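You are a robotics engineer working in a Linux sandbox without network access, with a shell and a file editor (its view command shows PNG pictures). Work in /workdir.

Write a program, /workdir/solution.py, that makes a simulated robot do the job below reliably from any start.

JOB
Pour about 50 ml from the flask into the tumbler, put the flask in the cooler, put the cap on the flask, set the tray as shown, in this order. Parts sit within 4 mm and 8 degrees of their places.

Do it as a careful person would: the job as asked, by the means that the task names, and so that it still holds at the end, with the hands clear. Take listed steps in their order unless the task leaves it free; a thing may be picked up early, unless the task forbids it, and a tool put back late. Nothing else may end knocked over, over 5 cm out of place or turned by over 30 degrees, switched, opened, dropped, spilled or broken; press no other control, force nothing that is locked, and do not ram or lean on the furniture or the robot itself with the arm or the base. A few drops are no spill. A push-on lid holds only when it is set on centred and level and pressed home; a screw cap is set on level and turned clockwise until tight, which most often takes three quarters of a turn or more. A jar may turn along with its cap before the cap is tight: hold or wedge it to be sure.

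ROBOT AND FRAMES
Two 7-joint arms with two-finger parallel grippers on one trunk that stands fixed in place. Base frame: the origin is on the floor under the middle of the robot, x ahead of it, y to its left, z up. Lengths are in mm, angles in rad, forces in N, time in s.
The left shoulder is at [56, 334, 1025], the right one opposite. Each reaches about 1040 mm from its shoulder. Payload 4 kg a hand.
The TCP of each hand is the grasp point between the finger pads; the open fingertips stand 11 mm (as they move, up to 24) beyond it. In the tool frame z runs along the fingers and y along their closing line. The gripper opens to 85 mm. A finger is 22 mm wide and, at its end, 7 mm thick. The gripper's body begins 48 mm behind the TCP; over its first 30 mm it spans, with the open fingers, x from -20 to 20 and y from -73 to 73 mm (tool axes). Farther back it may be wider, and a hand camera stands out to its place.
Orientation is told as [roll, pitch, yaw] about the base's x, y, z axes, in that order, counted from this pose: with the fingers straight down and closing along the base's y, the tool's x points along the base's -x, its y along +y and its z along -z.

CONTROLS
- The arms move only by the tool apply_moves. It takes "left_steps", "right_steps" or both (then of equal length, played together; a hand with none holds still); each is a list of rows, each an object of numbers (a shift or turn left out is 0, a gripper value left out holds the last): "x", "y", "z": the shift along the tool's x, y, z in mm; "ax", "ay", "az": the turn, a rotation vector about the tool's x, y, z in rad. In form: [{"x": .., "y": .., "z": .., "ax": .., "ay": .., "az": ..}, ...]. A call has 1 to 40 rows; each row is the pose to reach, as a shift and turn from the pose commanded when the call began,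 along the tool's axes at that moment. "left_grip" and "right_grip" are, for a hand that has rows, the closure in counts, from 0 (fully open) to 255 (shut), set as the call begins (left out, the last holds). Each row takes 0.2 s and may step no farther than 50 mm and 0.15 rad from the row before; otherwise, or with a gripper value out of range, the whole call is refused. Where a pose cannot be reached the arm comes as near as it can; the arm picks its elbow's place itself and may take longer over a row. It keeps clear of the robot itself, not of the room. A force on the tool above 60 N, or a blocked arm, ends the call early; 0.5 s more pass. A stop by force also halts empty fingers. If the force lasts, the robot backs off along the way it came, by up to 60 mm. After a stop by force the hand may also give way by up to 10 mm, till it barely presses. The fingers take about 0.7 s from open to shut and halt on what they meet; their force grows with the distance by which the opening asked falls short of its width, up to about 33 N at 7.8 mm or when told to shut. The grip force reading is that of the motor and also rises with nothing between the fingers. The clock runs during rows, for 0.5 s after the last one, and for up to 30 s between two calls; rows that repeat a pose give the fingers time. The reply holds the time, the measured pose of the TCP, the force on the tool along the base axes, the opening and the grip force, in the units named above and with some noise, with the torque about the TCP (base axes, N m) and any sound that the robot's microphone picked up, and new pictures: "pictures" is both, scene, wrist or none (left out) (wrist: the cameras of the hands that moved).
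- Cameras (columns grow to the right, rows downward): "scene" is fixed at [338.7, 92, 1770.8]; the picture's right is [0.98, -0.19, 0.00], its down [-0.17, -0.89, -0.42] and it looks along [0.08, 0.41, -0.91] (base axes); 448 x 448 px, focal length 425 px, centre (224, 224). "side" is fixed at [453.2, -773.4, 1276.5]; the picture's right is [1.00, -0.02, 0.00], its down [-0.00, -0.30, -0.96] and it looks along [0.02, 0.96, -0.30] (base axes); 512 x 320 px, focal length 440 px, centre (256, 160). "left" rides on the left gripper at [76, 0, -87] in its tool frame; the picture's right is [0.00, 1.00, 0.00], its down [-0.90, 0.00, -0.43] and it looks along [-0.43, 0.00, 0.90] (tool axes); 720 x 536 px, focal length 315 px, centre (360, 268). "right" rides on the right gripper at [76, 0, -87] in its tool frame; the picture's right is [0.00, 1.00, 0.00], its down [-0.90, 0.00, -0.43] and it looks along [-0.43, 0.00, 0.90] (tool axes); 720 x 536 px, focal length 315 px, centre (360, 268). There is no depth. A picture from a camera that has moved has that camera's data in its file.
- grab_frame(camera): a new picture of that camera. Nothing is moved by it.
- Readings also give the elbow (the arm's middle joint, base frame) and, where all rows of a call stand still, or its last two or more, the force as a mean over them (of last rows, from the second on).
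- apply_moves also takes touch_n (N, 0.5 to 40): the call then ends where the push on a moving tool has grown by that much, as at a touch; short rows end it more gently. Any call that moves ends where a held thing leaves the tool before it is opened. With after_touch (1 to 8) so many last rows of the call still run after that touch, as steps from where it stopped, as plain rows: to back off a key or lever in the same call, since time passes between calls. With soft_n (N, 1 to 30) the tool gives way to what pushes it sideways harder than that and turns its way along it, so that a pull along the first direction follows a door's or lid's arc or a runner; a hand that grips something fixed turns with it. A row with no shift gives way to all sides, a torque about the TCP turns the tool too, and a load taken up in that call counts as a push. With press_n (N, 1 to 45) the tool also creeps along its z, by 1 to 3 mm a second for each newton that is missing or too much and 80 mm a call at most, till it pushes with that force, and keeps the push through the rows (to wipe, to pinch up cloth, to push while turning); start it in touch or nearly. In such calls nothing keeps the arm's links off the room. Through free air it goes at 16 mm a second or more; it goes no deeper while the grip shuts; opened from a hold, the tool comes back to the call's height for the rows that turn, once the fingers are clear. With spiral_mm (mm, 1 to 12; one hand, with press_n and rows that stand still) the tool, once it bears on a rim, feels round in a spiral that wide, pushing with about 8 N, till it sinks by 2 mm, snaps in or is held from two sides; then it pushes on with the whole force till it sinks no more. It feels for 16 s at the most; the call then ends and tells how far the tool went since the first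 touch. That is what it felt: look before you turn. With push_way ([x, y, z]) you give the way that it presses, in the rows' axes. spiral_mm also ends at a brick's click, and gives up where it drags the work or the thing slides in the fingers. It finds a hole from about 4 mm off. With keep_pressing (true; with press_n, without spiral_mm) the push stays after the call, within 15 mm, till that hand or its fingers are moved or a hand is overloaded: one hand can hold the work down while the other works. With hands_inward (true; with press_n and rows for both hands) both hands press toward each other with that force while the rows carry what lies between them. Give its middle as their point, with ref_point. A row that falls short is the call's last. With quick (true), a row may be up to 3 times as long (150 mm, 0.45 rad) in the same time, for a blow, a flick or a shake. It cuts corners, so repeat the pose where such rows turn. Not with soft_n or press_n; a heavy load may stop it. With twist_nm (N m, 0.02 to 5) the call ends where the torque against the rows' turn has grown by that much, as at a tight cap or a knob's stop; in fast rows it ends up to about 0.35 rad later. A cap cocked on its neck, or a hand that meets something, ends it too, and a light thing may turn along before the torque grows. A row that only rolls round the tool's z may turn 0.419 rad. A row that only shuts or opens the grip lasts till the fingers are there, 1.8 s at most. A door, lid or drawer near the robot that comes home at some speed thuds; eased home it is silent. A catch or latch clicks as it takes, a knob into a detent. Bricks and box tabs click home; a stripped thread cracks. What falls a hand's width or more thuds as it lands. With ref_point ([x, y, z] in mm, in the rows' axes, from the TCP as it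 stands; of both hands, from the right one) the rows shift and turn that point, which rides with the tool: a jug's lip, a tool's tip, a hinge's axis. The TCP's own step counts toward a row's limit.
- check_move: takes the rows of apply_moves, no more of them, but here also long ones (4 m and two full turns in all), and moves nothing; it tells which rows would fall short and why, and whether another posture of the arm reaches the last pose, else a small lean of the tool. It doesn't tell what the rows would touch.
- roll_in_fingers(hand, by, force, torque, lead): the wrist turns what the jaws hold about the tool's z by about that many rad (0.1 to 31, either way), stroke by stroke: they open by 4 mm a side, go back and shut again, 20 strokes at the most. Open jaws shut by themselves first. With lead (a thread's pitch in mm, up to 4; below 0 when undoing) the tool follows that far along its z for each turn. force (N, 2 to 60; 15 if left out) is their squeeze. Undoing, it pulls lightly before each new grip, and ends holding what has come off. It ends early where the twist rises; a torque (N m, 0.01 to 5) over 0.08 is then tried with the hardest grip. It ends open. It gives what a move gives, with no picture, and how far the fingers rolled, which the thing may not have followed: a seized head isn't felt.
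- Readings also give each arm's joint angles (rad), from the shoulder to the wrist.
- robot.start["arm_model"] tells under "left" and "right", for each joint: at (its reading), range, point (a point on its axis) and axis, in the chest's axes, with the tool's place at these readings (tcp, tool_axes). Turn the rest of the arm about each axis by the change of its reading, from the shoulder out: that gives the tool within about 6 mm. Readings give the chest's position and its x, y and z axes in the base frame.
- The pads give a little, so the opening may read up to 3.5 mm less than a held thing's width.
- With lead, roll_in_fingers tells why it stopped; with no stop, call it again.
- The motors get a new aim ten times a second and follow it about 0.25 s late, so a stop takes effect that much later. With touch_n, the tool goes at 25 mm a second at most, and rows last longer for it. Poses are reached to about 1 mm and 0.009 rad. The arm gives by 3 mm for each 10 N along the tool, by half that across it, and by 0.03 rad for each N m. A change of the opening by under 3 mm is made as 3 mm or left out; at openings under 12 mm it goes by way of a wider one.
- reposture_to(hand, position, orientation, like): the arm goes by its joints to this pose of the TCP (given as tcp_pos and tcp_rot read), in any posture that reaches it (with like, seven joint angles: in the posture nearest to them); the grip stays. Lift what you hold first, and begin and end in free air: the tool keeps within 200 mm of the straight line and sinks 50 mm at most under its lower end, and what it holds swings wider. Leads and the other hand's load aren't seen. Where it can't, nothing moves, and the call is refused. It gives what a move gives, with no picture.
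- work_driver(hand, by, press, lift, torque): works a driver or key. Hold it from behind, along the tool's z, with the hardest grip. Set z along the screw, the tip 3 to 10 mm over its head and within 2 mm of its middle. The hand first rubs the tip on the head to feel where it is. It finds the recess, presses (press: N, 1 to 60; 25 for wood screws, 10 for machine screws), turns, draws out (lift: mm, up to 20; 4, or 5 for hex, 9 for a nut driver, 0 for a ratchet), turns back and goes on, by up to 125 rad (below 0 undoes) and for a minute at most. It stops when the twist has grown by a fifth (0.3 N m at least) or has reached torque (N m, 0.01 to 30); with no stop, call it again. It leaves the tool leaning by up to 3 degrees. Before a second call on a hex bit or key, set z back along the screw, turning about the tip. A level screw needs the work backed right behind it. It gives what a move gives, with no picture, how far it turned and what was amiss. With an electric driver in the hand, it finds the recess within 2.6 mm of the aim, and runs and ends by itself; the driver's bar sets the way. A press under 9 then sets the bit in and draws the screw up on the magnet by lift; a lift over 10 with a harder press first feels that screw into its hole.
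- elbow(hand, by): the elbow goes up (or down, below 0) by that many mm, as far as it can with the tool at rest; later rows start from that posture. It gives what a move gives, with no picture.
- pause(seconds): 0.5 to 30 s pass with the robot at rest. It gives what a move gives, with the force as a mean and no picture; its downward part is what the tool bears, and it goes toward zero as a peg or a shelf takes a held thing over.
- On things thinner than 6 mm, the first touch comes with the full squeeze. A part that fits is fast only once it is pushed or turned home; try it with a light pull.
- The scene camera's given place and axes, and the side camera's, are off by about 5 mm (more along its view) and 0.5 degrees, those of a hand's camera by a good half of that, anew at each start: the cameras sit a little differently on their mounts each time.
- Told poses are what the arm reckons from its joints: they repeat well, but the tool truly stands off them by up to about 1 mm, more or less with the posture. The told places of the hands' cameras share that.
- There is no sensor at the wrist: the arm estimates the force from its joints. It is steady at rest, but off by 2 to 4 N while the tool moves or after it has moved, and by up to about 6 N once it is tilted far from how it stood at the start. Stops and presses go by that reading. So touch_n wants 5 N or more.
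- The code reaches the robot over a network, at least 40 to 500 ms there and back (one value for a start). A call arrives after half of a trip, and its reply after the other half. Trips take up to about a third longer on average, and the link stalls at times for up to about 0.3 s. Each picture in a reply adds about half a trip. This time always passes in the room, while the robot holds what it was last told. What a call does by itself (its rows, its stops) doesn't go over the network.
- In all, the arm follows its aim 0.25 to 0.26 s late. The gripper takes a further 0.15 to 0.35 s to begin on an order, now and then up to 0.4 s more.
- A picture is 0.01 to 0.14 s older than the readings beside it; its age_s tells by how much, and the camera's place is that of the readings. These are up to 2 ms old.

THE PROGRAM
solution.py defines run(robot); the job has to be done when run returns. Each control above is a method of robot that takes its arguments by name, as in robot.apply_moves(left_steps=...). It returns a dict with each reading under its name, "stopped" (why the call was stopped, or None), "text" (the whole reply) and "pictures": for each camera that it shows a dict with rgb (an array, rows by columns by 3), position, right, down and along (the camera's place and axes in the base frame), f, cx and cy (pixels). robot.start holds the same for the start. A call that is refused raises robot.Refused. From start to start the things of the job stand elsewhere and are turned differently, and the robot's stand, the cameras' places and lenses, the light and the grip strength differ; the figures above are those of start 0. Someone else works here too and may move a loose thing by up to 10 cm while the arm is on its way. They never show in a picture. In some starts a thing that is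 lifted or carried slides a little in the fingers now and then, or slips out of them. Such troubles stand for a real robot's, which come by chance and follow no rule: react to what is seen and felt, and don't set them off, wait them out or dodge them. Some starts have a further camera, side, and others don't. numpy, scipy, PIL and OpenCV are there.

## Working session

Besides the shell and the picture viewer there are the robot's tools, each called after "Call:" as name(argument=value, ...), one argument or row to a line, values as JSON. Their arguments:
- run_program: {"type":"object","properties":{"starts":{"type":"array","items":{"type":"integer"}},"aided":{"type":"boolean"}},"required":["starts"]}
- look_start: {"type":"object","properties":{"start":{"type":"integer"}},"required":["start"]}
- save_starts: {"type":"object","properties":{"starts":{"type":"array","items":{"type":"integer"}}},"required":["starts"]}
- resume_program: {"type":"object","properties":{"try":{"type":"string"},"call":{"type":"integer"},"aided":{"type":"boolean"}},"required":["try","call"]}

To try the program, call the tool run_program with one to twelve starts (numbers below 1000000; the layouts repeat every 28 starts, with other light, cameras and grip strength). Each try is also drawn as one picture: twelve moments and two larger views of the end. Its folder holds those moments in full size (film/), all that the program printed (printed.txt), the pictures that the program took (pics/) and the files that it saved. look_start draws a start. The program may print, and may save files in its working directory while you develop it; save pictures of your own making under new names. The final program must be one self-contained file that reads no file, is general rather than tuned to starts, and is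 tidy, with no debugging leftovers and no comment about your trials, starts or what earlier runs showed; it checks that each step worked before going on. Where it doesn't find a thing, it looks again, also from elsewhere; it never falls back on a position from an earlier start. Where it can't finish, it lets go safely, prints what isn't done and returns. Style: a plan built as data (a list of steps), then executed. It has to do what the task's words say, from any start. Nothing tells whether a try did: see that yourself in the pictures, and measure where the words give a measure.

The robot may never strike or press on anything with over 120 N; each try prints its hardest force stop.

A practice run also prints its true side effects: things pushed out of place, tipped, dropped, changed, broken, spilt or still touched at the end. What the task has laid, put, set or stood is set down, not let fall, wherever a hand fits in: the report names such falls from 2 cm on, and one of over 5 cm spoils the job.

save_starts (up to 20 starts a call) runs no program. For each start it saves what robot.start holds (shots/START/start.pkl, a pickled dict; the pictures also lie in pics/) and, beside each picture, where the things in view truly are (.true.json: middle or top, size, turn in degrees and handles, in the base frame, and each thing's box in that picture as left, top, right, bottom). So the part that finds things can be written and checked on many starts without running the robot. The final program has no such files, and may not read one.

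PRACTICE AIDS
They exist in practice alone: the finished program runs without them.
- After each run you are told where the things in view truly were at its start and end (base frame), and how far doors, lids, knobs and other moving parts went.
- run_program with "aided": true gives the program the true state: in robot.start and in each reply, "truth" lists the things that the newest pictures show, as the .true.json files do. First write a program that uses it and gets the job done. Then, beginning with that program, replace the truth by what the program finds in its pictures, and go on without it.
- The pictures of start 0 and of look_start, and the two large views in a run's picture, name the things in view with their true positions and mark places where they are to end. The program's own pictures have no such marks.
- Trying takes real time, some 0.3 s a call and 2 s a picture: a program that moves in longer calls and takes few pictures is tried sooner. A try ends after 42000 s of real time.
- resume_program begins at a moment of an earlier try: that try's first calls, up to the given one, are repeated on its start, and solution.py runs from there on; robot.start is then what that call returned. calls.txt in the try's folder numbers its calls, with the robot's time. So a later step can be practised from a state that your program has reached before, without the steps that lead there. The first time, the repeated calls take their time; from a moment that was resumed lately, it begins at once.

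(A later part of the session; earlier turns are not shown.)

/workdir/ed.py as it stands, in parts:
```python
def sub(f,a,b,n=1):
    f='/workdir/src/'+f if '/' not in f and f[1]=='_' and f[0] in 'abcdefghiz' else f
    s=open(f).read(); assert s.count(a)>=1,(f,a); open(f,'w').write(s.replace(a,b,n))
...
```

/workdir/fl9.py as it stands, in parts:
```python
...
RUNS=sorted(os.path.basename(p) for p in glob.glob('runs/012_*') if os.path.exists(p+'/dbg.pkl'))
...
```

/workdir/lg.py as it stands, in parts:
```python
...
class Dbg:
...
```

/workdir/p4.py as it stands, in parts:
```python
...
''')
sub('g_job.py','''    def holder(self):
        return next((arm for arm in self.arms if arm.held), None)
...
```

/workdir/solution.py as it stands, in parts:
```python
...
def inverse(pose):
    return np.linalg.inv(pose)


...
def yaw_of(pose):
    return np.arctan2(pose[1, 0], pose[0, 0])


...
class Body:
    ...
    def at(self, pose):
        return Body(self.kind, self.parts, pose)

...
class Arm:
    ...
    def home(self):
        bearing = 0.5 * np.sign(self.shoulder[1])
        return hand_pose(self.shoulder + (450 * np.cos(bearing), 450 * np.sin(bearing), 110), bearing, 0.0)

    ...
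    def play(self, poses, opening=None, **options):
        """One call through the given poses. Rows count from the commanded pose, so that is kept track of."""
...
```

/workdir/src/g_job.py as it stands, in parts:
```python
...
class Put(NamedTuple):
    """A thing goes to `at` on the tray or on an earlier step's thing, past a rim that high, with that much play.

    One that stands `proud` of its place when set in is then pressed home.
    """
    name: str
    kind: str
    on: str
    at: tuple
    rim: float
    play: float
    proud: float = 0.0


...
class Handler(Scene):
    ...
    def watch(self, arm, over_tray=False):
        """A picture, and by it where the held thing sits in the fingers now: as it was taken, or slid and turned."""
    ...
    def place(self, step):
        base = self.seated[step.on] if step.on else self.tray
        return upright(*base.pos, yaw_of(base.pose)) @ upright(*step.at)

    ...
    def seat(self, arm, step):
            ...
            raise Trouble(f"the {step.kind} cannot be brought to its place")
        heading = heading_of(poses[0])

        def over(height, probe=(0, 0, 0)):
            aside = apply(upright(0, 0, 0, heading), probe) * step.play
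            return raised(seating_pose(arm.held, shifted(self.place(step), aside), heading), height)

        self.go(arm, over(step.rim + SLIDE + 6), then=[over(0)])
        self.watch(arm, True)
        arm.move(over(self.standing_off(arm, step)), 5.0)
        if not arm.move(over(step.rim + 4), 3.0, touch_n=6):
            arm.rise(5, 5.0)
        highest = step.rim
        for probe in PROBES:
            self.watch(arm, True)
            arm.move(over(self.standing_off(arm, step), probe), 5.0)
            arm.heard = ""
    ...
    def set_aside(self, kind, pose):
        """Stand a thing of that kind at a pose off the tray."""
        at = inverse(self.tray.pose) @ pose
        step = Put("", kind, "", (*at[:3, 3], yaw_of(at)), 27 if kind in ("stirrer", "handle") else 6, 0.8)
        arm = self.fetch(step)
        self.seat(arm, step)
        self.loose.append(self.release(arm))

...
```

```bash
cd /workdir && python3 - <<'EOF'
from fl9 import *
S=[(round(float(f['s']),2),r[9:],f['views'][0]) for r in RUNS for f in Dbg(r).fits if f['kind']=='tray' and f['by']=='refit_tray']
print([s for s in sorted(S) if not(s[1]=='31' and 20<s[2]<135)][:24])
EOF
python3 - <<'EOF'
from ed import *
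sub('g_job.py','self.watch(arm, True)','self.watch(arm, step.on is not None)',2)
sub('g_job.py','step = Put("", kind, "", (*at[:3, 3], yaw_of(at))','step = Put("", kind, None, (*at[:3, 3], yaw_of(at))')
sub('g_job.py','''    """A thing goes to `at` on the tray or on an earlier step's thing, past a rim that high, with that much play.

    One that stands `proud` of its place when set in is then pressed home.
''','''    """A thing goes to `at` on the tray, on an earlier step's thing or on the table, past a rim that high, with that much play.

    One that stands `proud` of its place when set in is then pressed home.
''')
sub('g_job.py','step.on is not None','step.on != "table"',2)
sub('g_job.py','''        at = inverse(self.tray.pose) @ pose
        step = Put("", kind, None, (*at''','''        at = inverse(self.table.pose) @ pose
        step = Put("", kind, "table", (*at''')
sub('g_job.py','base = self.seated[step.on] if step.on else self.tray','base = {"tray": self.tray, "table": self.table, **self.seated}[step.on]')
s=open('src/z_plan.py').read().replace(', "", (',', "tray", ('); open('src/z_plan.py','w').write(s)
EOF
grep -n '"tray"' src/z_plan.py | wc -l; python3 fake.py 2; cat src/*.py t_dbg.py t_run.py > solution.py
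```

```text
[(0.0, '30', 10), (0.0, '30', 11), (0.0, '30', 83), (0.0, '30', 84), (0.0, '48', 14), (0.47, '48', 13), (0.6, '31', 136), (0.62, '31', 183), (0.65, '31', 182), (0.69, '48', 65), (0.7, '48', 66), (0.73, '31', 185), (0.73, '35', 16), (0.74, '31', 171), (0.74, '35', 58), (0.75, '28', 35), (0.75, '31', 168), (0.76, '31', 162), (0.76, '31', 226), (0.76, '35', 59), (0.76, '35', 79), (0.76, '42', 38), (0.76, '48', 68), (0.76, '48', 116)]
8
2 37s 1484rows l45:1.2 l45:0.5 l0:0.3 l0:1.2 l0:1.3 l0:0.0 l0:0.0 l0:0.3 l11:0.0 l11:1.2 l29:0.2 l20:0.4 l17:0.3 
```

Call:
run_program(
  starts=[52,35,31,37,30,60,63,66,69,71,73,74],
  aided=true,
)

```text
start 52: the program ran to its end; ended at 130 s after 65 calls; force stops 0; side effects: none; picture: runs/013_start52/film.png
truly, at the start (base frame, mm): flask middle [143.0, -615.0, 809.0], turned -40.0 degrees; tumbler middle [398.0, -805.0, 774.0], turned 139.0 degrees; cooler top [479.0, -528.0, 748.0], turned 54.0 degrees; bamboo drinks tray middle [478.0, -463.0, 760.0], turned -126.0 degrees; wooden saucer middle [591.0, -224.0, 748.0], turned -41.0 degrees; wooden saucer middle [655.0, -336.0, 748.0], turned -158.0 degrees; blue tea cup middle [793.0, -435.0, 774.0], turned -166.0 degrees; drink stirrer middle [686.0, -207.0, 799.0], turned -123.0 degrees; drink stirrer middle [726.0, -233.0, 799.0], turned -123.0 degrees; smoked plum pot middle [323.0, -629.0, 758.0], turned -102.0 degrees; toothpick pot middle [127.0, -712.0, 769.0], turned -163.0 degrees; wooden pot lid middle [277.0, -739.0, 755.0], turned -62.0 degrees; carrying handle middle [728.0, -187.0, 833.0], turned -123.0 degrees; cap middle [247.0, -582.0, 748.0], turned -60.0 degrees; leaflet middle [614.0, -657.0, 873.0], turned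 -136.0 degrees
truly, at the end (base frame, mm): flask middle [143.0, -615.0, 809.0], turned -40.0 degrees; tumbler middle [398.0, -805.0, 774.0], turned 139.0 degrees; cooler top [479.0, -528.0, 748.0], turned 54.0 degrees; bamboo drinks tray middle [478.0, -463.0, 760.0], turned -126.0 degrees; wooden saucer middle [591.0, -224.0, 748.0], turned -41.0 degrees; wooden saucer middle [655.0, -336.0, 748.0], turned -158.0 degrees; blue tea cup middle [793.0, -435.0, 774.0], turned -166.0 degrees; drink stirrer middle [686.0, -207.0, 799.0], turned -123.0 degrees; drink stirrer middle [726.0, -233.0, 799.0], turned -123.0 degrees; smoked plum pot middle [323.0, -629.0, 758.0], turned -102.0 degrees; toothpick pot middle [127.0, -712.0, 769.0], turned -163.0 degrees; wooden pot lid middle [277.0, -739.0, 755.0], turned -62.0 degrees; carrying handle middle [728.0, -187.0, 833.0], turned -123.0 degrees; cap middle [247.0, -582.0, 748.0], turned -60.0 degrees; handle divider middle [81.0, -781.0, 809.0], turned -135.0 degrees; slotted stand middle [81.0, -781.0, 752.0], turned -135.0 degrees
level 63.66070379302471 [-6.5  0.9 51.9] 0.5690843743424898
juice into the tumbler: no hand can get at the flask; trying again
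juice into the tumbler: there is no clear way for the hand; trying again
juice into the tumbler: there is no clear way for the hand; trying again
juice into the tumbler: there is no clear way for the hand; trying again
Stopped: there is no clear way for the hand. Not done: juice into the tumbler, flask in the cooler, cap on the flask, far saucer, near saucer, cup on the far saucer, tumbler on the near saucer, plum pot, lid on the pot, toothpick pot, far stirrer, near stirrer, handle.

start 35: the program ran to its end; ended at 637 s after 347 calls; force stops 0; side effects: none; picture: runs/013_start35/film.png
truly, at the start (base frame, mm): flask middle [723.0, -352.0, 809.0], turned 142.0 degrees; tumbler middle [602.0, -445.0, 774.0], turned -164.0 degrees; cooler top [701.0, -87.0, 748.0], turned 90.0 degrees; bamboo drinks tray middle [661.0, -35.0, 760.0], turned -90.0 degrees; wooden saucer middle [559.0, 175.0, 748.0], turned -96.0 degrees; wooden saucer middle [672.0, 179.0, 748.0], turned -95.0 degrees; blue tea cup middle [803.0, 257.0, 774.0], turned -143.0 degrees; drink stirrer middle [621.0, 299.0, 799.0], turned -95.0 degrees; drink stirrer middle [669.0, 294.0, 799.0], turned -95.0 degrees; smoked plum pot middle [721.0, -443.0, 758.0], turned -80.0 degrees; toothpick pot middle [643.0, -346.0, 769.0], turned -101.0 degrees; wooden pot lid middle [685.0, -236.0, 755.0], turned -131.0 degrees; carrying handle middle [649.0, 336.0, 833.0], turned -95.0 degrees; handle divider middle [610.0, -545.0, 809.0], turned -90.0 degrees; cap middle [581.0, -257.0, 748.0], turned -12.0 degrees; scrubbing brush middle [465.0, -570.0, 779.0], turned -90.0 degrees
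truly, at the end (base frame, mm): flask middle [699.0, -86.0, 817.0], turned 180.0 degrees; tumbler middle [620.0, 62.0, 794.0], turned -119.0 degrees; cooler top [701.0, -87.0, 748.0], turned 90.0 degrees; bamboo drinks tray middle [661.0, -35.0, 760.0], turned -90.0 degrees; wooden saucer middle [621.0, 63.0, 756.0], turned -126.0 degrees; wooden saucer middle [703.0, 63.0, 756.0], turned -126.0 degrees; blue tea cup middle [702.0, 63.0, 794.0], turned -174.0 degrees; drink stirrer middle [637.0, 2.0, 802.0], turned 165.0 degrees; drink stirrer middle [686.0, 3.0, 802.0], turned 165.0 degrees; smoked plum pot middle [622.0, -134.0, 766.0], turned -4.0 degrees; toothpick pot middle [709.0, -150.0, 777.0], turned -40.0 degrees; wooden pot lid middle [622.0, -134.0, 793.0], turned -145.0 degrees; carrying handle middle [661.0, -35.0, 836.0], turned -90.0 degrees; scrubbing brush middle [465.0, -570.0, 779.0], turned -90.0 degrees; folded blue t-shirt middle [485.0, 536.0, 770.0], turned -89.0 degrees; handle divider middle [610.0, -545.0, 809.0], turned -90.0 degrees
level 71.09243958704246 [-0.8  0.7 73.3] 0.5568690976911008
tumbler level 14.5 contrast 0.01
poured 0.0 of 151.9
tumbler level 46.0 contrast 0.56
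poured 60.6 of 101.4
pressed 25 'snap' -0.1
pressed 15 'snap' -1.4
pressed 35 'snap' 0.2
juice int 27 | flask in  12 1.5 | cap on th 33 0.6 | far sauce 24 0.3 | near sauc 21 0.6 | cup on th 21 0.7 | tumbler o 24 0.4 | plum pot 21 0.7 | lid on th 28 1.9 | toothpick 21 0.3 | far stirr 24 1.9 | near stir 21 1.1 | handle 30 0.1

start 31: the program ran to its end; ended at 969 s after 527 calls; force stops 0; side effects: none; picture: runs/013_start31/film.png
truly, at the start (base frame, mm): flask middle [617.0, -476.0, 809.0], turned -7.0 degrees; tumbler middle [582.0, -298.0, 774.0], turned -170.0 degrees; cooler top [694.0, -131.0, 748.0], turned 99.0 degrees; bamboo drinks tray middle [647.0, -86.0, 760.0], turned -81.0 degrees; wooden saucer middle [588.0, 129.0, 748.0], turned -98.0 degrees; wooden saucer middle [674.0, 129.0, 748.0], turned 91.0 degrees; blue tea cup middle [876.0, 193.0, 774.0], turned 66.0 degrees; drink stirrer middle [642.0, 208.0, 799.0], turned -88.0 degrees; drink stirrer middle [690.0, 210.0, 799.0], turned -88.0 degrees; smoked plum pot middle [642.0, -385.0, 758.0], turned 129.0 degrees; toothpick pot middle [699.0, -286.0, 769.0], turned 66.0 degrees; wooden pot lid middle [821.0, -423.0, 755.0], turned 101.0 degrees; carrying handle middle [665.0, 249.0, 833.0], turned -88.0 degrees; folded blue t-shirt middle [485.0, 486.0, 770.0], turned -89.0 degrees; folded white t-shirt middle [491.0, 492.0, 750.0], turned -91.0 degrees; pink t-shirt middle [495.0, 757.0, 770.0], its own corners (two of the hem, then the upper outer ends) [[441.0, 741.0, 741.0], [453.0, 803.0, 741.0], [477.0, 853.0, 741.0], [539.0, 740.0, 741.0]], the middle of its top edge [483.0, 808.0, 773.0], 21% lying open
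truly, at the end (base frame, mm): flask middle [695.0, -131.0, 817.0], turned 10.0 degrees; tumbler middle [591.0, 4.0, 794.0], turned -134.0 degrees; cooler top [695.0, -131.0, 748.0], turned 99.0 degrees; bamboo drinks tray middle [647.0, -86.0, 760.0], turned -81.0 degrees; wooden saucer middle [592.0, 4.0, 756.0], turned -118.0 degrees; wooden saucer middle [673.0, 16.0, 756.0], turned 25.0 degrees; blue tea cup middle [673.0, 16.0, 794.0], turned 106.0 degrees; drink stirrer middle [665.0, -45.0, 802.0], turned 159.0 degrees; drink stirrer middle [666.0, 98.0, 756.0], turned -162.0 degrees; smoked plum pot middle [622.0, -191.0, 766.0], turned -162.0 degrees; toothpick pot middle [712.0, -193.0, 777.0], turned 136.0 degrees; wooden pot lid middle [622.0, -191.0, 793.0], turned 141.0 degrees; carrying handle middle [665.0, 249.0, 833.0], turned -88.0 degrees; scrubbing brush middle [465.0, -620.0, 779.0], turned -90.0 degrees; handle divider middle [610.0, -595.0, 809.0], turned -90.0 degrees; folded blue t-shirt middle [485.0, 486.0, 770.0], turned -89.0 degrees
level 62.02768234778409 [-0.8 -0.4 60.8] 0.49491500690723633
tumbler level 20.5 contrast 0.01
poured 0.0 of 124.8
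tumbler level 37.5 contrast 0.69
poured 45.9 of 74.5
pressed 15 'snap' 1.0
pressed 15 'snap' -1.1
near stirrer: the hand did not arrive (stopped in row 16 (left hand): the held thing left the tool; the commanded pose is now the measured one); trying again
near stirrer: the stirrer is not to be seen; trying again
near stirrer: the stirrer is not to be seen; trying again
near stirrer: the stirrer is not to be seen; trying again
Stopped: the stirrer is not to be seen. Not done: near stirrer, handle.
juice int 28 | flask in  12 0.6 | cap on th 31 0.1 | far sauce 24 0.6 | near sauc 21 0.6 | cup on th 21 0.7 | tumbler o 24 0.2 | plum pot 21 0.7 | lid on th 28 0.3 | toothpick 21 0.7 | far stirr 24 1.2

start 37: the program ran to its end; ended at 667 s after 334 calls; force stops 0; side effects: none; picture: runs/013_start37/film.png
truly, at the start (base frame, mm): flask middle [360.0, -728.0, 809.0], turned 124.0 degrees; tumbler middle [290.0, -552.0, 774.0], turned -135.0 degrees; cooler top [512.0, -491.0, 748.0], turned 43.0 degrees; bamboo drinks tray middle [523.0, -427.0, 760.0], turned -137.0 degrees; wooden saucer middle [599.0, -214.0, 748.0], turned 96.0 degrees; wooden saucer middle [704.0, -318.0, 748.0], turned -110.0 degrees; blue tea cup middle [851.0, -178.0, 774.0], turned -46.0 degrees; drink stirrer middle [718.0, -219.0, 799.0], turned -137.0 degrees; drink stirrer middle [751.0, -254.0, 799.0], turned -137.0 degrees; smoked plum pot middle [375.0, -582.0, 758.0], turned 162.0 degrees; toothpick pot middle [376.0, -361.0, 769.0], turned 50.0 degrees; wooden pot lid middle [218.0, -671.0, 755.0], turned 83.0 degrees; carrying handle middle [764.0, -209.0, 833.0], turned -137.0 degrees; cap middle [345.0, -413.0, 748.0], turned -32.0 degrees; leaflet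 middle [706.0, -550.0, 873.0], turned -134.0 degrees; handle divider middle [117.0, -746.0, 809.0], turned -135.0 degrees
truly, at the end (base frame, mm): flask middle [513.0, -492.0, 817.0], turned 132.0 degrees; tumbler middle [567.0, -330.0, 794.0], turned -91.0 degrees; cooler top [512.0, -491.0, 748.0], turned 43.0 degrees; bamboo drinks tray middle [523.0, -427.0, 760.0], turned -137.0 degrees; wooden saucer middle [567.0, -330.0, 756.0], turned 79.0 degrees; wooden saucer middle [623.0, -389.0, 756.0], turned -111.0 degrees; blue tea cup middle [623.0, -390.0, 794.0], turned -18.0 degrees; drink stirrer middle [566.0, -419.0, 802.0], turned 133.0 degrees; drink stirrer middle [533.0, -384.0, 802.0], turned -137.0 degrees; smoked plum pot middle [423.0, -467.0, 766.0], turned -155.0 degrees; toothpick pot middle [472.0, -540.0, 777.0], turned -12.0 degrees; wooden pot lid middle [423.0, -467.0, 793.0], turned 127.0 degrees; carrying handle middle [523.0, -427.0, 836.0], turned -137.0 degrees; cap middle [513.0, -492.0, 881.0], turned 26.0 degrees; leaflet middle [706.0, -550.0, 873.0], turned -134.0 degrees
level 72.8749070564055 [-1.5  1.4 75.4] 0.4339615377257725
tumbler level 15.0 contrast 0.01
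poured 0.0 of 156.4
tumbler level 36.0 contrast 0.78
poured 43.4 of 105.8
tumbler level 39.0 contrast 0.59
poured 48.5 of 98.2
pressed 25 'snap' -0.3
pressed 15 'snap' -1.4
pressed 25 'snap' 0.0
juice int 35 | flask in  12 0.7 | cap on th 29 0.3 | far sauce 21 0.2 | near sauc 21 0.6 | cup on th 22 0.7 | tumbler o 25 0.9 | plum pot 21 0.4 | lid on th 28 1.1 | toothpick 21 0.1 | far stirr 21 0.7 | near stir 21 0.1 | handle 29 0.2

start 30: the program ran to its end; ended at 810 s after 374 calls; force stops 0; side effects: none; picture: runs/013_start30/film.png
truly, at the start (base frame, mm): flask middle [644.0, 246.0, 809.0], turned 130.0 degrees; tumbler middle [757.0, 267.0, 774.0], turned -36.0 degrees; cooler top [486.0, 465.0, 748.0], turned 131.0 degrees; bamboo drinks tray middle [421.0, 479.0, 760.0], turned -49.0 degrees; wooden saucer middle [209.0, 592.0, 748.0], turned 175.0 degrees; wooden saucer middle [291.0, 653.0, 748.0], turned -75.0 degrees; blue tea cup middle [359.0, 712.0, 774.0], turned -43.0 degrees; drink stirrer middle [247.0, 795.0, 799.0], turned -61.0 degrees; drink stirrer middle [289.0, 818.0, 799.0], turned -61.0 degrees; smoked plum pot middle [557.0, 329.0, 758.0], turned -55.0 degrees; toothpick pot middle [626.0, 406.0, 769.0], turned -54.0 degrees; wooden pot lid middle [726.0, 406.0, 755.0], turned 19.0 degrees; carrying handle middle [248.0, 841.0, 833.0], turned -61.0 degrees; cap middle [547.0, 225.0, 748.0], turned 18.0 degrees; scrubbing brush middle [661.0, -4.0, 779.0], turned -45.0 degrees
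truly, at the end (base frame, mm): flask middle [486.0, 465.0, 817.0], turned 131.0 degrees; tumbler middle [326.0, 525.0, 794.0], turned -41.0 degrees; cooler top [486.0, 465.0, 748.0], turned 131.0 degrees; bamboo drinks tray middle [422.0, 478.0, 760.0], turned -49.0 degrees; wooden saucer middle [327.0, 526.0, 756.0], turned 110.0 degrees; wooden saucer middle [389.0, 580.0, 756.0], turned -49.0 degrees; blue tea cup middle [389.0, 579.0, 794.0], turned -48.0 degrees; drink stirrer middle [416.0, 523.0, 802.0], turned 160.0 degrees; drink stirrer middle [380.0, 489.0, 802.0], turned -64.0 degrees; smoked plum pot middle [457.0, 377.0, 766.0], turned -120.0 degrees; toothpick pot middle [533.0, 422.0, 777.0], turned 46.0 degrees; wooden pot lid middle [457.0, 377.0, 794.0], turned 71.0 degrees; carrying handle middle [422.0, 478.0, 836.0], turned -49.0 degrees; cap middle [486.0, 465.0, 881.0], turned 43.0 degrees; leaflet middle [601.0, 668.0, 873.0], turned -45.0 degrees
level 62.33459375267819 [-0.4 -0.4 60.9] 0.5600763052786846
tumbler level 11.5 contrast 0.01
poured 0.0 of 125.0
tumbler level 40.5 contrast 0.50
poured 51.0 of 75.1
pressed 25 'snap' -0.1
pressed 15 'snap' -0.1
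far stirrer: the stirrer does not sit in its place; trying again
pressed 35 'snap' -0.1
juice int 49 | flask in  12 1.2 | cap on th 33 0.8 | far sauce 21 0.5 | near sauc 21 0.4 | cup on th 21 0.5 | tumbler o 21 0.5 | plum pot 21 0.3 | lid on th 28 0.3 | toothpick 21 0.4 | far stirr 47 0.3 | near stir 21 1.7 | handle 30 0.9

start 60: the program ran to its end; ended at 150 s after 80 calls; force stops 0; side effects: none; picture: runs/013_start60/film.png
truly, at the start (base frame, mm): flask middle [574.0, -392.0, 809.0], turned 175.0 degrees; tumbler middle [562.0, -265.0, 774.0], turned 22.0 degrees; cooler top [713.0, -99.0, 748.0], turned 100.0 degrees; bamboo drinks tray middle [665.0, -54.0, 760.0], turned -80.0 degrees; wooden saucer middle [588.0, 168.0, 748.0], turned 85.0 degrees; wooden saucer middle [731.0, 156.0, 748.0], turned -106.0 degrees; blue tea cup middle [823.0, 258.0, 774.0], turned 129.0 degrees; drink stirrer middle [603.0, 262.0, 799.0], turned -81.0 degrees; drink stirrer middle [650.0, 269.0, 799.0], turned -81.0 degrees; smoked plum pot middle [684.0, -323.0, 758.0], turned -123.0 degrees; toothpick pot middle [705.0, -437.0, 769.0], turned 134.0 degrees; wooden pot lid middle [856.0, -370.0, 755.0], turned 69.0 degrees; carrying handle middle [620.0, 305.0, 833.0], turned -81.0 degrees; drilled block middle [623.0, 287.0, 756.0], turned 9.0 degrees
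truly, at the end (base frame, mm): flask middle [574.0, -392.0, 809.0], turned 175.0 degrees; tumbler middle [562.0, -265.0, 774.0], turned 22.0 degrees; cooler top [713.0, -99.0, 748.0], turned 100.0 degrees; bamboo drinks tray middle [665.0, -54.0, 760.0], turned -80.0 degrees; wooden saucer middle [588.0, 168.0, 748.0], turned 85.0 degrees; wooden saucer middle [731.0, 156.0, 748.0], turned -106.0 degrees; blue tea cup middle [823.0, 258.0, 774.0], turned 129.0 degrees; drink stirrer middle [603.0, 262.0, 799.0], turned -81.0 degrees; drink stirrer middle [650.0, 269.0, 799.0], turned -81.0 degrees; smoked plum pot middle [684.0, -323.0, 758.0], turned -123.0 degrees; toothpick pot middle [705.0, -437.0, 769.0], turned 134.0 degrees; wooden pot lid middle [856.0, -370.0, 755.0], turned 69.0 degrees; carrying handle middle [620.0, 305.0, 833.0], turned -81.0 degrees; scrubbing brush middle [465.0, -570.0, 779.0], turned -90.0 degrees; handle divider middle [610.0, -545.0, 809.0], turned -90.0 degrees; folded blue t-shirt middle [485.0, 536.0, 770.0], turned -89.0 degrees
level 62.60064839986535 [-1.7  0.9 63.4] 0.5150761861777963
juice into the tumbler: reposture_to was refused: it found no way there; nothing moved; trying again
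juice into the tumbler: there is no clear way for the hand; trying again
juice into the tumbler: there is no clear way for the hand; trying again
juice into the tumbler: there is no clear way for the hand; trying again
Stopped: there is no clear way for the hand. Not done: juice into the tumbler, flask in the cooler, cap on the flask, far saucer, near saucer, cup on the far saucer, tumbler on the near saucer, plum pot, lid on the pot, toothpick pot, far stirrer, near stirrer, handle.

start 63: the program ran to its end; ended at 643 s after 352 calls; force stops 0; side effects: none; picture: runs/013_start63/film.png
truly, at the start (base frame, mm): flask middle [723.0, -352.0, 809.0], turned 142.0 degrees; tumbler middle [602.0, -445.0, 774.0], turned -164.0 degrees; cooler top [701.0, -87.0, 748.0], turned 90.0 degrees; bamboo drinks tray middle [661.0, -35.0, 760.0], turned -90.0 degrees; wooden saucer middle [559.0, 175.0, 748.0], turned -96.0 degrees; wooden saucer middle [672.0, 179.0, 748.0], turned -95.0 degrees; blue tea cup middle [803.0, 257.0, 774.0], turned -143.0 degrees; drink stirrer middle [621.0, 299.0, 799.0], turned -95.0 degrees; drink stirrer middle [669.0, 294.0, 799.0], turned -95.0 degrees; smoked plum pot middle [721.0, -443.0, 758.0], turned -80.0 degrees; toothpick pot middle [643.0, -346.0, 769.0], turned -101.0 degrees; wooden pot lid middle [685.0, -236.0, 755.0], turned -131.0 degrees; carrying handle middle [649.0, 336.0, 833.0], turned -95.0 degrees; cap middle [581.0, -257.0, 748.0], turned -12.0 degrees; drilled block middle [647.0, 318.0, 756.0], turned -5.0 degrees
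truly, at the end (base frame, mm): flask middle [702.0, -86.0, 817.0], turned -180.0 degrees; tumbler middle [620.0, 63.0, 794.0], turned -119.0 degrees; cooler top [702.0, -87.0, 748.0], turned 90.0 degrees; bamboo drinks tray middle [662.0, -35.0, 760.0], turned -90.0 degrees; wooden saucer middle [620.0, 63.0, 756.0], turned -126.0 degrees; wooden saucer middle [702.0, 62.0, 756.0], turned -126.0 degrees; blue tea cup middle [702.0, 62.0, 794.0], turned -173.0 degrees; drink stirrer middle [637.0, 1.0, 802.0], turned 165.0 degrees; drink stirrer middle [686.0, 2.0, 802.0], turned 165.0 degrees; smoked plum pot middle [623.0, -134.0, 766.0], turned -5.0 degrees; toothpick pot middle [710.0, -150.0, 777.0], turned -40.0 degrees; wooden pot lid middle [623.0, -134.0, 793.0], turned -145.0 degrees; carrying handle middle [662.0, -35.0, 836.0], turned -90.0 degrees; scrubbing brush middle [465.0, -570.0, 779.0], turned -90.0 degrees; handle divider middle [610.0, -545.0, 809.0], turned -90.0 degrees; folded blue t-shirt middle [485.0, 536.0, 770.0], turned -89.0 degrees
level 53.96689594930376 [-0.6  0.5 56.2] 0.5867029892469875
tumbler level 13.0 contrast 0.01
poured 0.0 of 115.0
tumbler level 39.0 contrast 0.61
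poured 48.5 of 64.9
pressed 25 'snap' 0.6
pressed 15 'snap' -1.0
pressed 35 'snap' -1.1
juice int 27 | flask in  12 0.9 | cap on th 38 0.3 | far sauce 24 0.8 | near sauc 21 0.3 | cup on th 21 0.3 | tumbler o 24 0.9 | plum pot 21 0.6 | lid on th 28 0.6 | toothpick 21 0.4 | far stirr 24 1.1 | near stir 21 0.7 | handle 30 0.1

start 66: the program ran to its end; ended at 606 s after 351 calls; force stops 0; side effects: none; picture: runs/013_start66/film.png
truly, at the start (base frame, mm): flask middle [527.0, -320.0, 809.0], turned -179.0 degrees; tumbler middle [533.0, -241.0, 774.0], turned -3.0 degrees; cooler top [660.0, -97.0, 748.0], turned 90.0 degrees; bamboo drinks tray middle [620.0, -45.0, 760.0], turned -90.0 degrees; wooden saucer middle [477.0, 100.0, 748.0], turned -19.0 degrees; wooden saucer middle [579.0, 157.0, 748.0], turned -63.0 degrees; blue tea cup middle [789.0, 287.0, 774.0], turned 130.0 degrees; drink stirrer middle [576.0, 270.0, 799.0], turned -90.0 degrees; drink stirrer middle [624.0, 271.0, 799.0], turned -90.0 degrees; smoked plum pot middle [613.0, -265.0, 758.0], turned 71.0 degrees; toothpick pot middle [557.0, -398.0, 769.0], turned -166.0 degrees; wooden pot lid middle [782.0, -380.0, 755.0], turned 98.0 degrees; carrying handle middle [600.0, 310.0, 833.0], turned -90.0 degrees; drilled block middle [600.0, 292.0, 756.0], turned 0.0 degrees
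truly, at the end (base frame, mm): flask middle [661.0, -96.0, 817.0], turned -90.0 degrees; tumbler middle [579.0, 53.0, 794.0], turned 12.0 degrees; cooler top [660.0, -97.0, 748.0], turned 90.0 degrees; bamboo drinks tray middle [620.0, -45.0, 760.0], turned -90.0 degrees; wooden saucer middle [579.0, 52.0, 756.0], turned -50.0 degrees; wooden saucer middle [662.0, 53.0, 756.0], turned -63.0 degrees; blue tea cup middle [662.0, 54.0, 794.0], turned 101.0 degrees; drink stirrer middle [597.0, -7.0, 802.0], turned -30.0 degrees; drink stirrer middle [644.0, -8.0, 802.0], turned 165.0 degrees; smoked plum pot middle [581.0, -144.0, 766.0], turned 131.0 degrees; toothpick pot middle [668.0, -160.0, 777.0], turned -62.0 degrees; wooden pot lid middle [581.0, -144.0, 793.0], turned 114.0 degrees; carrying handle middle [620.0, -45.0, 836.0], turned -90.0 degrees; handle divider middle [560.0, -545.0, 809.0], turned -90.0 degrees; scrubbing brush middle [415.0, -570.0, 779.0], turned -90.0 degrees; folded blue t-shirt middle [435.0, 536.0, 770.0], turned -89.0 degrees
level 73.70491543751677 [ 0.  -1.8 73.8] 0.5112837457001579
tumbler level 18.0 contrast 0.01
poured 0.0 of 153.0
tumbler level 39.0 contrast 0.72
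poured 48.5 of 102.9
pressed 35 'snap' 0.6
pressed 15 'snap' -0.8
pressed 25 'snap' 0.3
juice int 29 | flask in  12 1.5 | cap on th 30 0.3 | far sauce 30 0.7 | near sauc 21 0.9 | cup on th 21 0.4 | tumbler o 24 0.4 | plum pot 21 1.1 | lid on th 28 2.3 | toothpick 21 0.2 | far stirr 24 0.8 | near stir 21 0.4 | handle 29 0.3

start 69: the program ran to its end; ended at 151 s after 79 calls; force stops 0; side effects: none; picture: runs/013_start69/film.png
truly, at the start (base frame, mm): flask middle [564.0, -266.0, 809.0], turned 148.0 degrees; tumbler middle [534.0, -386.0, 774.0], turned -80.0 degrees; cooler top [670.0, -84.0, 748.0], turned 87.0 degrees; bamboo drinks tray middle [633.0, -30.0, 760.0], turned -93.0 degrees; wooden saucer middle [678.0, 168.0, 748.0], turned 0.0 degrees; wooden saucer middle [784.0, 262.0, 748.0], turned -168.0 degrees; blue tea cup middle [650.0, 369.0, 774.0], turned -64.0 degrees; drink stirrer middle [540.0, 246.0, 799.0], turned -92.0 degrees; drink stirrer middle [588.0, 244.0, 799.0], turned -92.0 degrees; smoked plum pot middle [646.0, -393.0, 758.0], turned -175.0 degrees; toothpick pot middle [660.0, -327.0, 769.0], turned -49.0 degrees; wooden pot lid middle [675.0, -235.0, 755.0], turned -64.0 degrees; carrying handle middle [566.0, 285.0, 833.0], turned -92.0 degrees
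truly, at the end (base frame, mm): flask middle [564.0, -266.0, 809.0], turned 148.0 degrees; tumbler middle [534.0, -386.0, 774.0], turned -80.0 degrees; cooler top [670.0, -84.0, 748.0], turned 87.0 degrees; bamboo drinks tray middle [633.0, -30.0, 760.0], turned -93.0 degrees; wooden saucer middle [678.0, 168.0, 748.0], turned 0.0 degrees; wooden saucer middle [784.0, 262.0, 748.0], turned -168.0 degrees; blue tea cup middle [650.0, 369.0, 774.0], turned -64.0 degrees; drink stirrer middle [540.0, 246.0, 799.0], turned -92.0 degrees; drink stirrer middle [588.0, 244.0, 799.0], turned -92.0 degrees; smoked plum pot middle [646.0, -393.0, 758.0], turned -175.0 degrees; toothpick pot middle [660.0, -327.0, 769.0], turned -49.0 degrees; wooden pot lid middle [675.0, -235.0, 755.0], turned -64.0 degrees; carrying handle middle [566.0, 285.0, 833.0], turned -92.0 degrees; handle divider middle [560.0, -545.0, 809.0], turned -90.0 degrees; scrubbing brush middle [415.0, -570.0, 779.0], turned -90.0 degrees; folded blue t-shirt middle [435.0, 536.0, 770.0], turned -89.0 degrees
level 64.23446133473499 [-0.3  0.2 63.6] 0.6032189437113686
juice into the tumbler: reposture_to was refused: it found no way there; nothing moved; trying again
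juice into the tumbler: there is no clear way for the hand; trying again
juice into the tumbler: there is no clear way for the hand; trying again
juice into the tumbler: there is no clear way for the hand; trying again
Stopped: there is no clear way for the hand. Not done: juice into the tumbler, flask in the cooler, cap on the flask, far saucer, near saucer, cup on the far saucer, tumbler on the near saucer, plum pot, lid on the pot, toothpick pot, far stirrer, near stirrer, handle.

start 71: the program ran to its end; ended at 625 s after 344 calls; force stops 0; side effects: none; picture: runs/013_start71/film.png
truly, at the start (base frame, mm): flask middle [580.0, -387.0, 809.0], turned -88.0 degrees; tumbler middle [577.0, -255.0, 774.0], turned -171.0 degrees; cooler top [719.0, -100.0, 748.0], turned 90.0 degrees; bamboo drinks tray middle [679.0, -49.0, 760.0], turned -90.0 degrees; wooden saucer middle [571.0, 172.0, 748.0], turned -68.0 degrees; wooden saucer middle [721.0, 165.0, 748.0], turned -68.0 degrees; blue tea cup middle [794.0, 274.0, 774.0], turned 19.0 degrees; drink stirrer middle [622.0, 265.0, 799.0], turned -81.0 degrees; drink stirrer middle [669.0, 272.0, 799.0], turned -81.0 degrees; smoked plum pot middle [729.0, -254.0, 758.0], turned -68.0 degrees; toothpick pot middle [782.0, -402.0, 769.0], turned 145.0 degrees; wooden pot lid middle [673.0, -363.0, 755.0], turned 83.0 degrees; carrying handle middle [639.0, 308.0, 833.0], turned -81.0 degrees; drilled block middle [642.0, 290.0, 756.0], turned 9.0 degrees
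truly, at the end (base frame, mm): flask middle [721.0, -101.0, 817.0], turned -89.0 degrees; tumbler middle [637.0, 48.0, 794.0], turned -141.0 degrees; cooler top [720.0, -100.0, 748.0], turned 90.0 degrees; bamboo drinks tray middle [679.0, -49.0, 760.0], turned -90.0 degrees; wooden saucer middle [638.0, 48.0, 756.0], turned -98.0 degrees; wooden saucer middle [720.0, 49.0, 756.0], turned -98.0 degrees; blue tea cup middle [720.0, 49.0, 794.0], turned -11.0 degrees; drink stirrer middle [705.0, -11.0, 802.0], turned 165.0 degrees; drink stirrer middle [655.0, -11.0, 802.0], turned 165.0 degrees; smoked plum pot middle [641.0, -149.0, 766.0], turned -8.0 degrees; toothpick pot middle [728.0, -163.0, 777.0], turned -140.0 degrees; wooden pot lid middle [641.0, -149.0, 793.0], turned 83.0 degrees; carrying handle middle [679.0, -49.0, 836.0], turned -89.0 degrees; scrubbing brush middle [465.0, -570.0, 779.0], turned -90.0 degrees; handle divider middle [610.0, -545.0, 809.0], turned -90.0 degrees; folded blue t-shirt middle [485.0, 536.0, 770.0], turned -89.0 degrees
level 61.30268222427037 [-0.2 -0.8 61.5] 0.5201659725605013
tumbler level 8.5 contrast 0.02
poured 0.0 of 126.3
tumbler level 38.0 contrast 0.70
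poured 46.8 of 76.0
pressed 25 'snap' 0.9
pressed 15 'snap' -1.3
pressed 15 'snap' 0.5
juice int 29 | flask in  12 0.7 | cap on th 30 0.8 | far sauce 24 0.7 | near sauc 21 0.6 | cup on th 21 1.4 | tumbler o 24 0.1 | plum pot 21 0.1 | lid on th 28 2.2 | toothpick 21 0.5 | far stirr 24 1.6 | near stir 21 1.3 | handle 28 0.4

start 73: the program ran to its end; ended at 677 s after 346 calls; force stops 0; side effects: none; picture: runs/013_start73/film.png
truly, at the start (base frame, mm): flask middle [477.0, -480.0, 809.0], turned 125.0 degrees; tumbler middle [587.0, -435.0, 774.0], turned 55.0 degrees; cooler top [641.0, -149.0, 748.0], turned 80.0 degrees; bamboo drinks tray middle [610.0, -91.0, 760.0], turned -100.0 degrees; wooden saucer middle [550.0, 130.0, 748.0], turned -124.0 degrees; wooden saucer middle [663.0, 116.0, 748.0], turned -171.0 degrees; blue tea cup middle [809.0, 203.0, 774.0], turned 12.0 degrees; drink stirrer middle [571.0, 227.0, 799.0], turned -78.0 degrees; drink stirrer middle [618.0, 237.0, 799.0], turned -78.0 degrees; smoked plum pot middle [764.0, -371.0, 758.0], turned -101.0 degrees; toothpick pot middle [518.0, -334.0, 769.0], turned -82.0 degrees; wooden pot lid middle [675.0, -413.0, 755.0], turned 5.0 degrees; carrying handle middle [586.0, 271.0, 833.0], turned -78.0 degrees; handle divider middle [560.0, -595.0, 809.0], turned -90.0 degrees; scrubbing brush middle [415.0, -620.0, 779.0], turned -90.0 degrees; slotted stand middle [560.0, -595.0, 752.0], turned -90.0 degrees
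truly, at the end (base frame, mm): flask middle [643.0, -148.0, 817.0], turned 170.0 degrees; tumbler middle [586.0, 12.0, 794.0], turned 106.0 degrees; cooler top [641.0, -149.0, 748.0], turned 80.0 degrees; bamboo drinks tray middle [611.0, -91.0, 760.0], turned -100.0 degrees; wooden saucer middle [587.0, 12.0, 756.0], turned -163.0 degrees; wooden saucer middle [667.0, -2.0, 756.0], turned 150.0 degrees; blue tea cup middle [667.0, -2.0, 794.0], turned 2.0 degrees; drink stirrer middle [640.0, -58.0, 802.0], turned -115.0 degrees; drink stirrer middle [593.0, -51.0, 802.0], turned -40.0 degrees; smoked plum pot middle [555.0, -182.0, 766.0], turned -65.0 degrees; toothpick pot middle [639.0, -212.0, 777.0], turned -62.0 degrees; wooden pot lid middle [556.0, -182.0, 794.0], turned 25.0 degrees; carrying handle middle [611.0, -91.0, 836.0], turned -99.0 degrees; handle divider middle [560.0, -595.0, 809.0], turned -90.0 degrees; scrubbing brush middle [415.0, -620.0, 779.0], turned -90.0 degrees; folded blue t-shirt middle [435.0, 486.0, 770.0], turned -89.0 degrees
level 69.15550412504058 [ 2.1  2.8 73.6] 0.5338982281722287
tumbler level 9.5 contrast 0.02
poured 0.0 of 152.5
tumbler level 38.0 contrast 0.66
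poured 46.8 of 102.2
pressed 25 'snap' 0.1
pressed 15 'snap' 0.3
pressed 15 'snap' -0.6
juice int 29 | flask in  12 1.7 | cap on th 30 1.0 | far sauce 24 0.9 | near sauc 21 0.1 | cup on th 21 0.4 | tumbler o 24 0.2 | plum pot 21 0.6 | lid on th 28 0.2 | toothpick 22 1.0 | far stirr 21 0.1 | near stir 24 0.2 | handle 28 0.2

start 74: the program ran to its end; ended at 700 s after 354 calls; force stops 0; side effects: none; picture: runs/013_start74/film.png
truly, at the start (base frame, mm): flask middle [738.0, -390.0, 809.0], turned 70.0 degrees; tumbler middle [634.0, -327.0, 774.0], turned 68.0 degrees; cooler top [710.0, -133.0, 748.0], turned 92.0 degrees; bamboo drinks tray middle [668.0, -82.0, 760.0], turned -88.0 degrees; wooden saucer middle [551.0, 156.0, 748.0], turned 78.0 degrees; wooden saucer middle [640.0, 324.0, 748.0], turned 134.0 degrees; blue tea cup middle [856.0, 164.0, 774.0], turned 80.0 degrees; drink stirrer middle [673.0, 154.0, 799.0], turned -85.0 degrees; drink stirrer middle [721.0, 158.0, 799.0], turned -85.0 degrees; smoked plum pot middle [732.0, -488.0, 758.0], turned 7.0 degrees; toothpick pot middle [828.0, -449.0, 769.0], turned 99.0 degrees; wooden pot lid middle [724.0, -290.0, 755.0], turned -106.0 degrees; carrying handle middle [693.0, 196.0, 833.0], turned -85.0 degrees
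truly, at the end (base frame, mm): flask middle [711.0, -132.0, 817.0], turned 92.0 degrees; tumbler middle [623.0, 13.0, 794.0], turned 100.0 degrees; cooler top [710.0, -133.0, 748.0], turned 92.0 degrees; bamboo drinks tray middle [668.0, -82.0, 760.0], turned -88.0 degrees; wooden saucer middle [705.0, 18.0, 756.0], turned 80.0 degrees; wooden saucer middle [624.0, 14.0, 756.0], turned 92.0 degrees; blue tea cup middle [705.0, 17.0, 794.0], turned 83.0 degrees; drink stirrer middle [690.0, -47.0, 802.0], turned -179.0 degrees; drink stirrer middle [645.0, -45.0, 802.0], turned -163.0 degrees; smoked plum pot middle [632.0, -183.0, 766.0], turned 84.0 degrees; toothpick pot middle [720.0, -195.0, 777.0], turned -168.0 degrees; wooden pot lid middle [632.0, -183.0, 793.0], turned -88.0 degrees; carrying handle middle [668.0, -82.0, 836.0], turned -88.0 degrees; scrubbing brush middle [465.0, -620.0, 779.0], turned -90.0 degrees; folded blue t-shirt middle [485.0, 486.0, 770.0], turned -89.0 degrees; handle divider middle [610.0, -595.0, 809.0], turned -90.0 degrees
level 70.98829481977555 [-1.6  0.7 72.5] 0.5055759518390578
tumbler level 9.5 contrast 0.02
poured 0.0 of 150.2
tumbler level 35.5 contrast 0.61
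poured 42.6 of 99.5
tumbler level 39.0 contrast 0.58
poured 48.5 of 91.2
pressed 25 'snap' -0.0
pressed 15 'snap' -1.1
pressed 15 'snap' 0.2
juice int 33 | flask in  12 1.2 | cap on th 33 0.2 | far sauce 21 0.9 | near sauc 24 0.5 | cup on th 21 0.2 | tumbler o 24 0.5 | plum pot 21 0.1 | lid on th 28 1.9 | toothpick 21 0.4 | far stirr 22 1.8 | near stir 23 0.9 | handle 32 0.4
```

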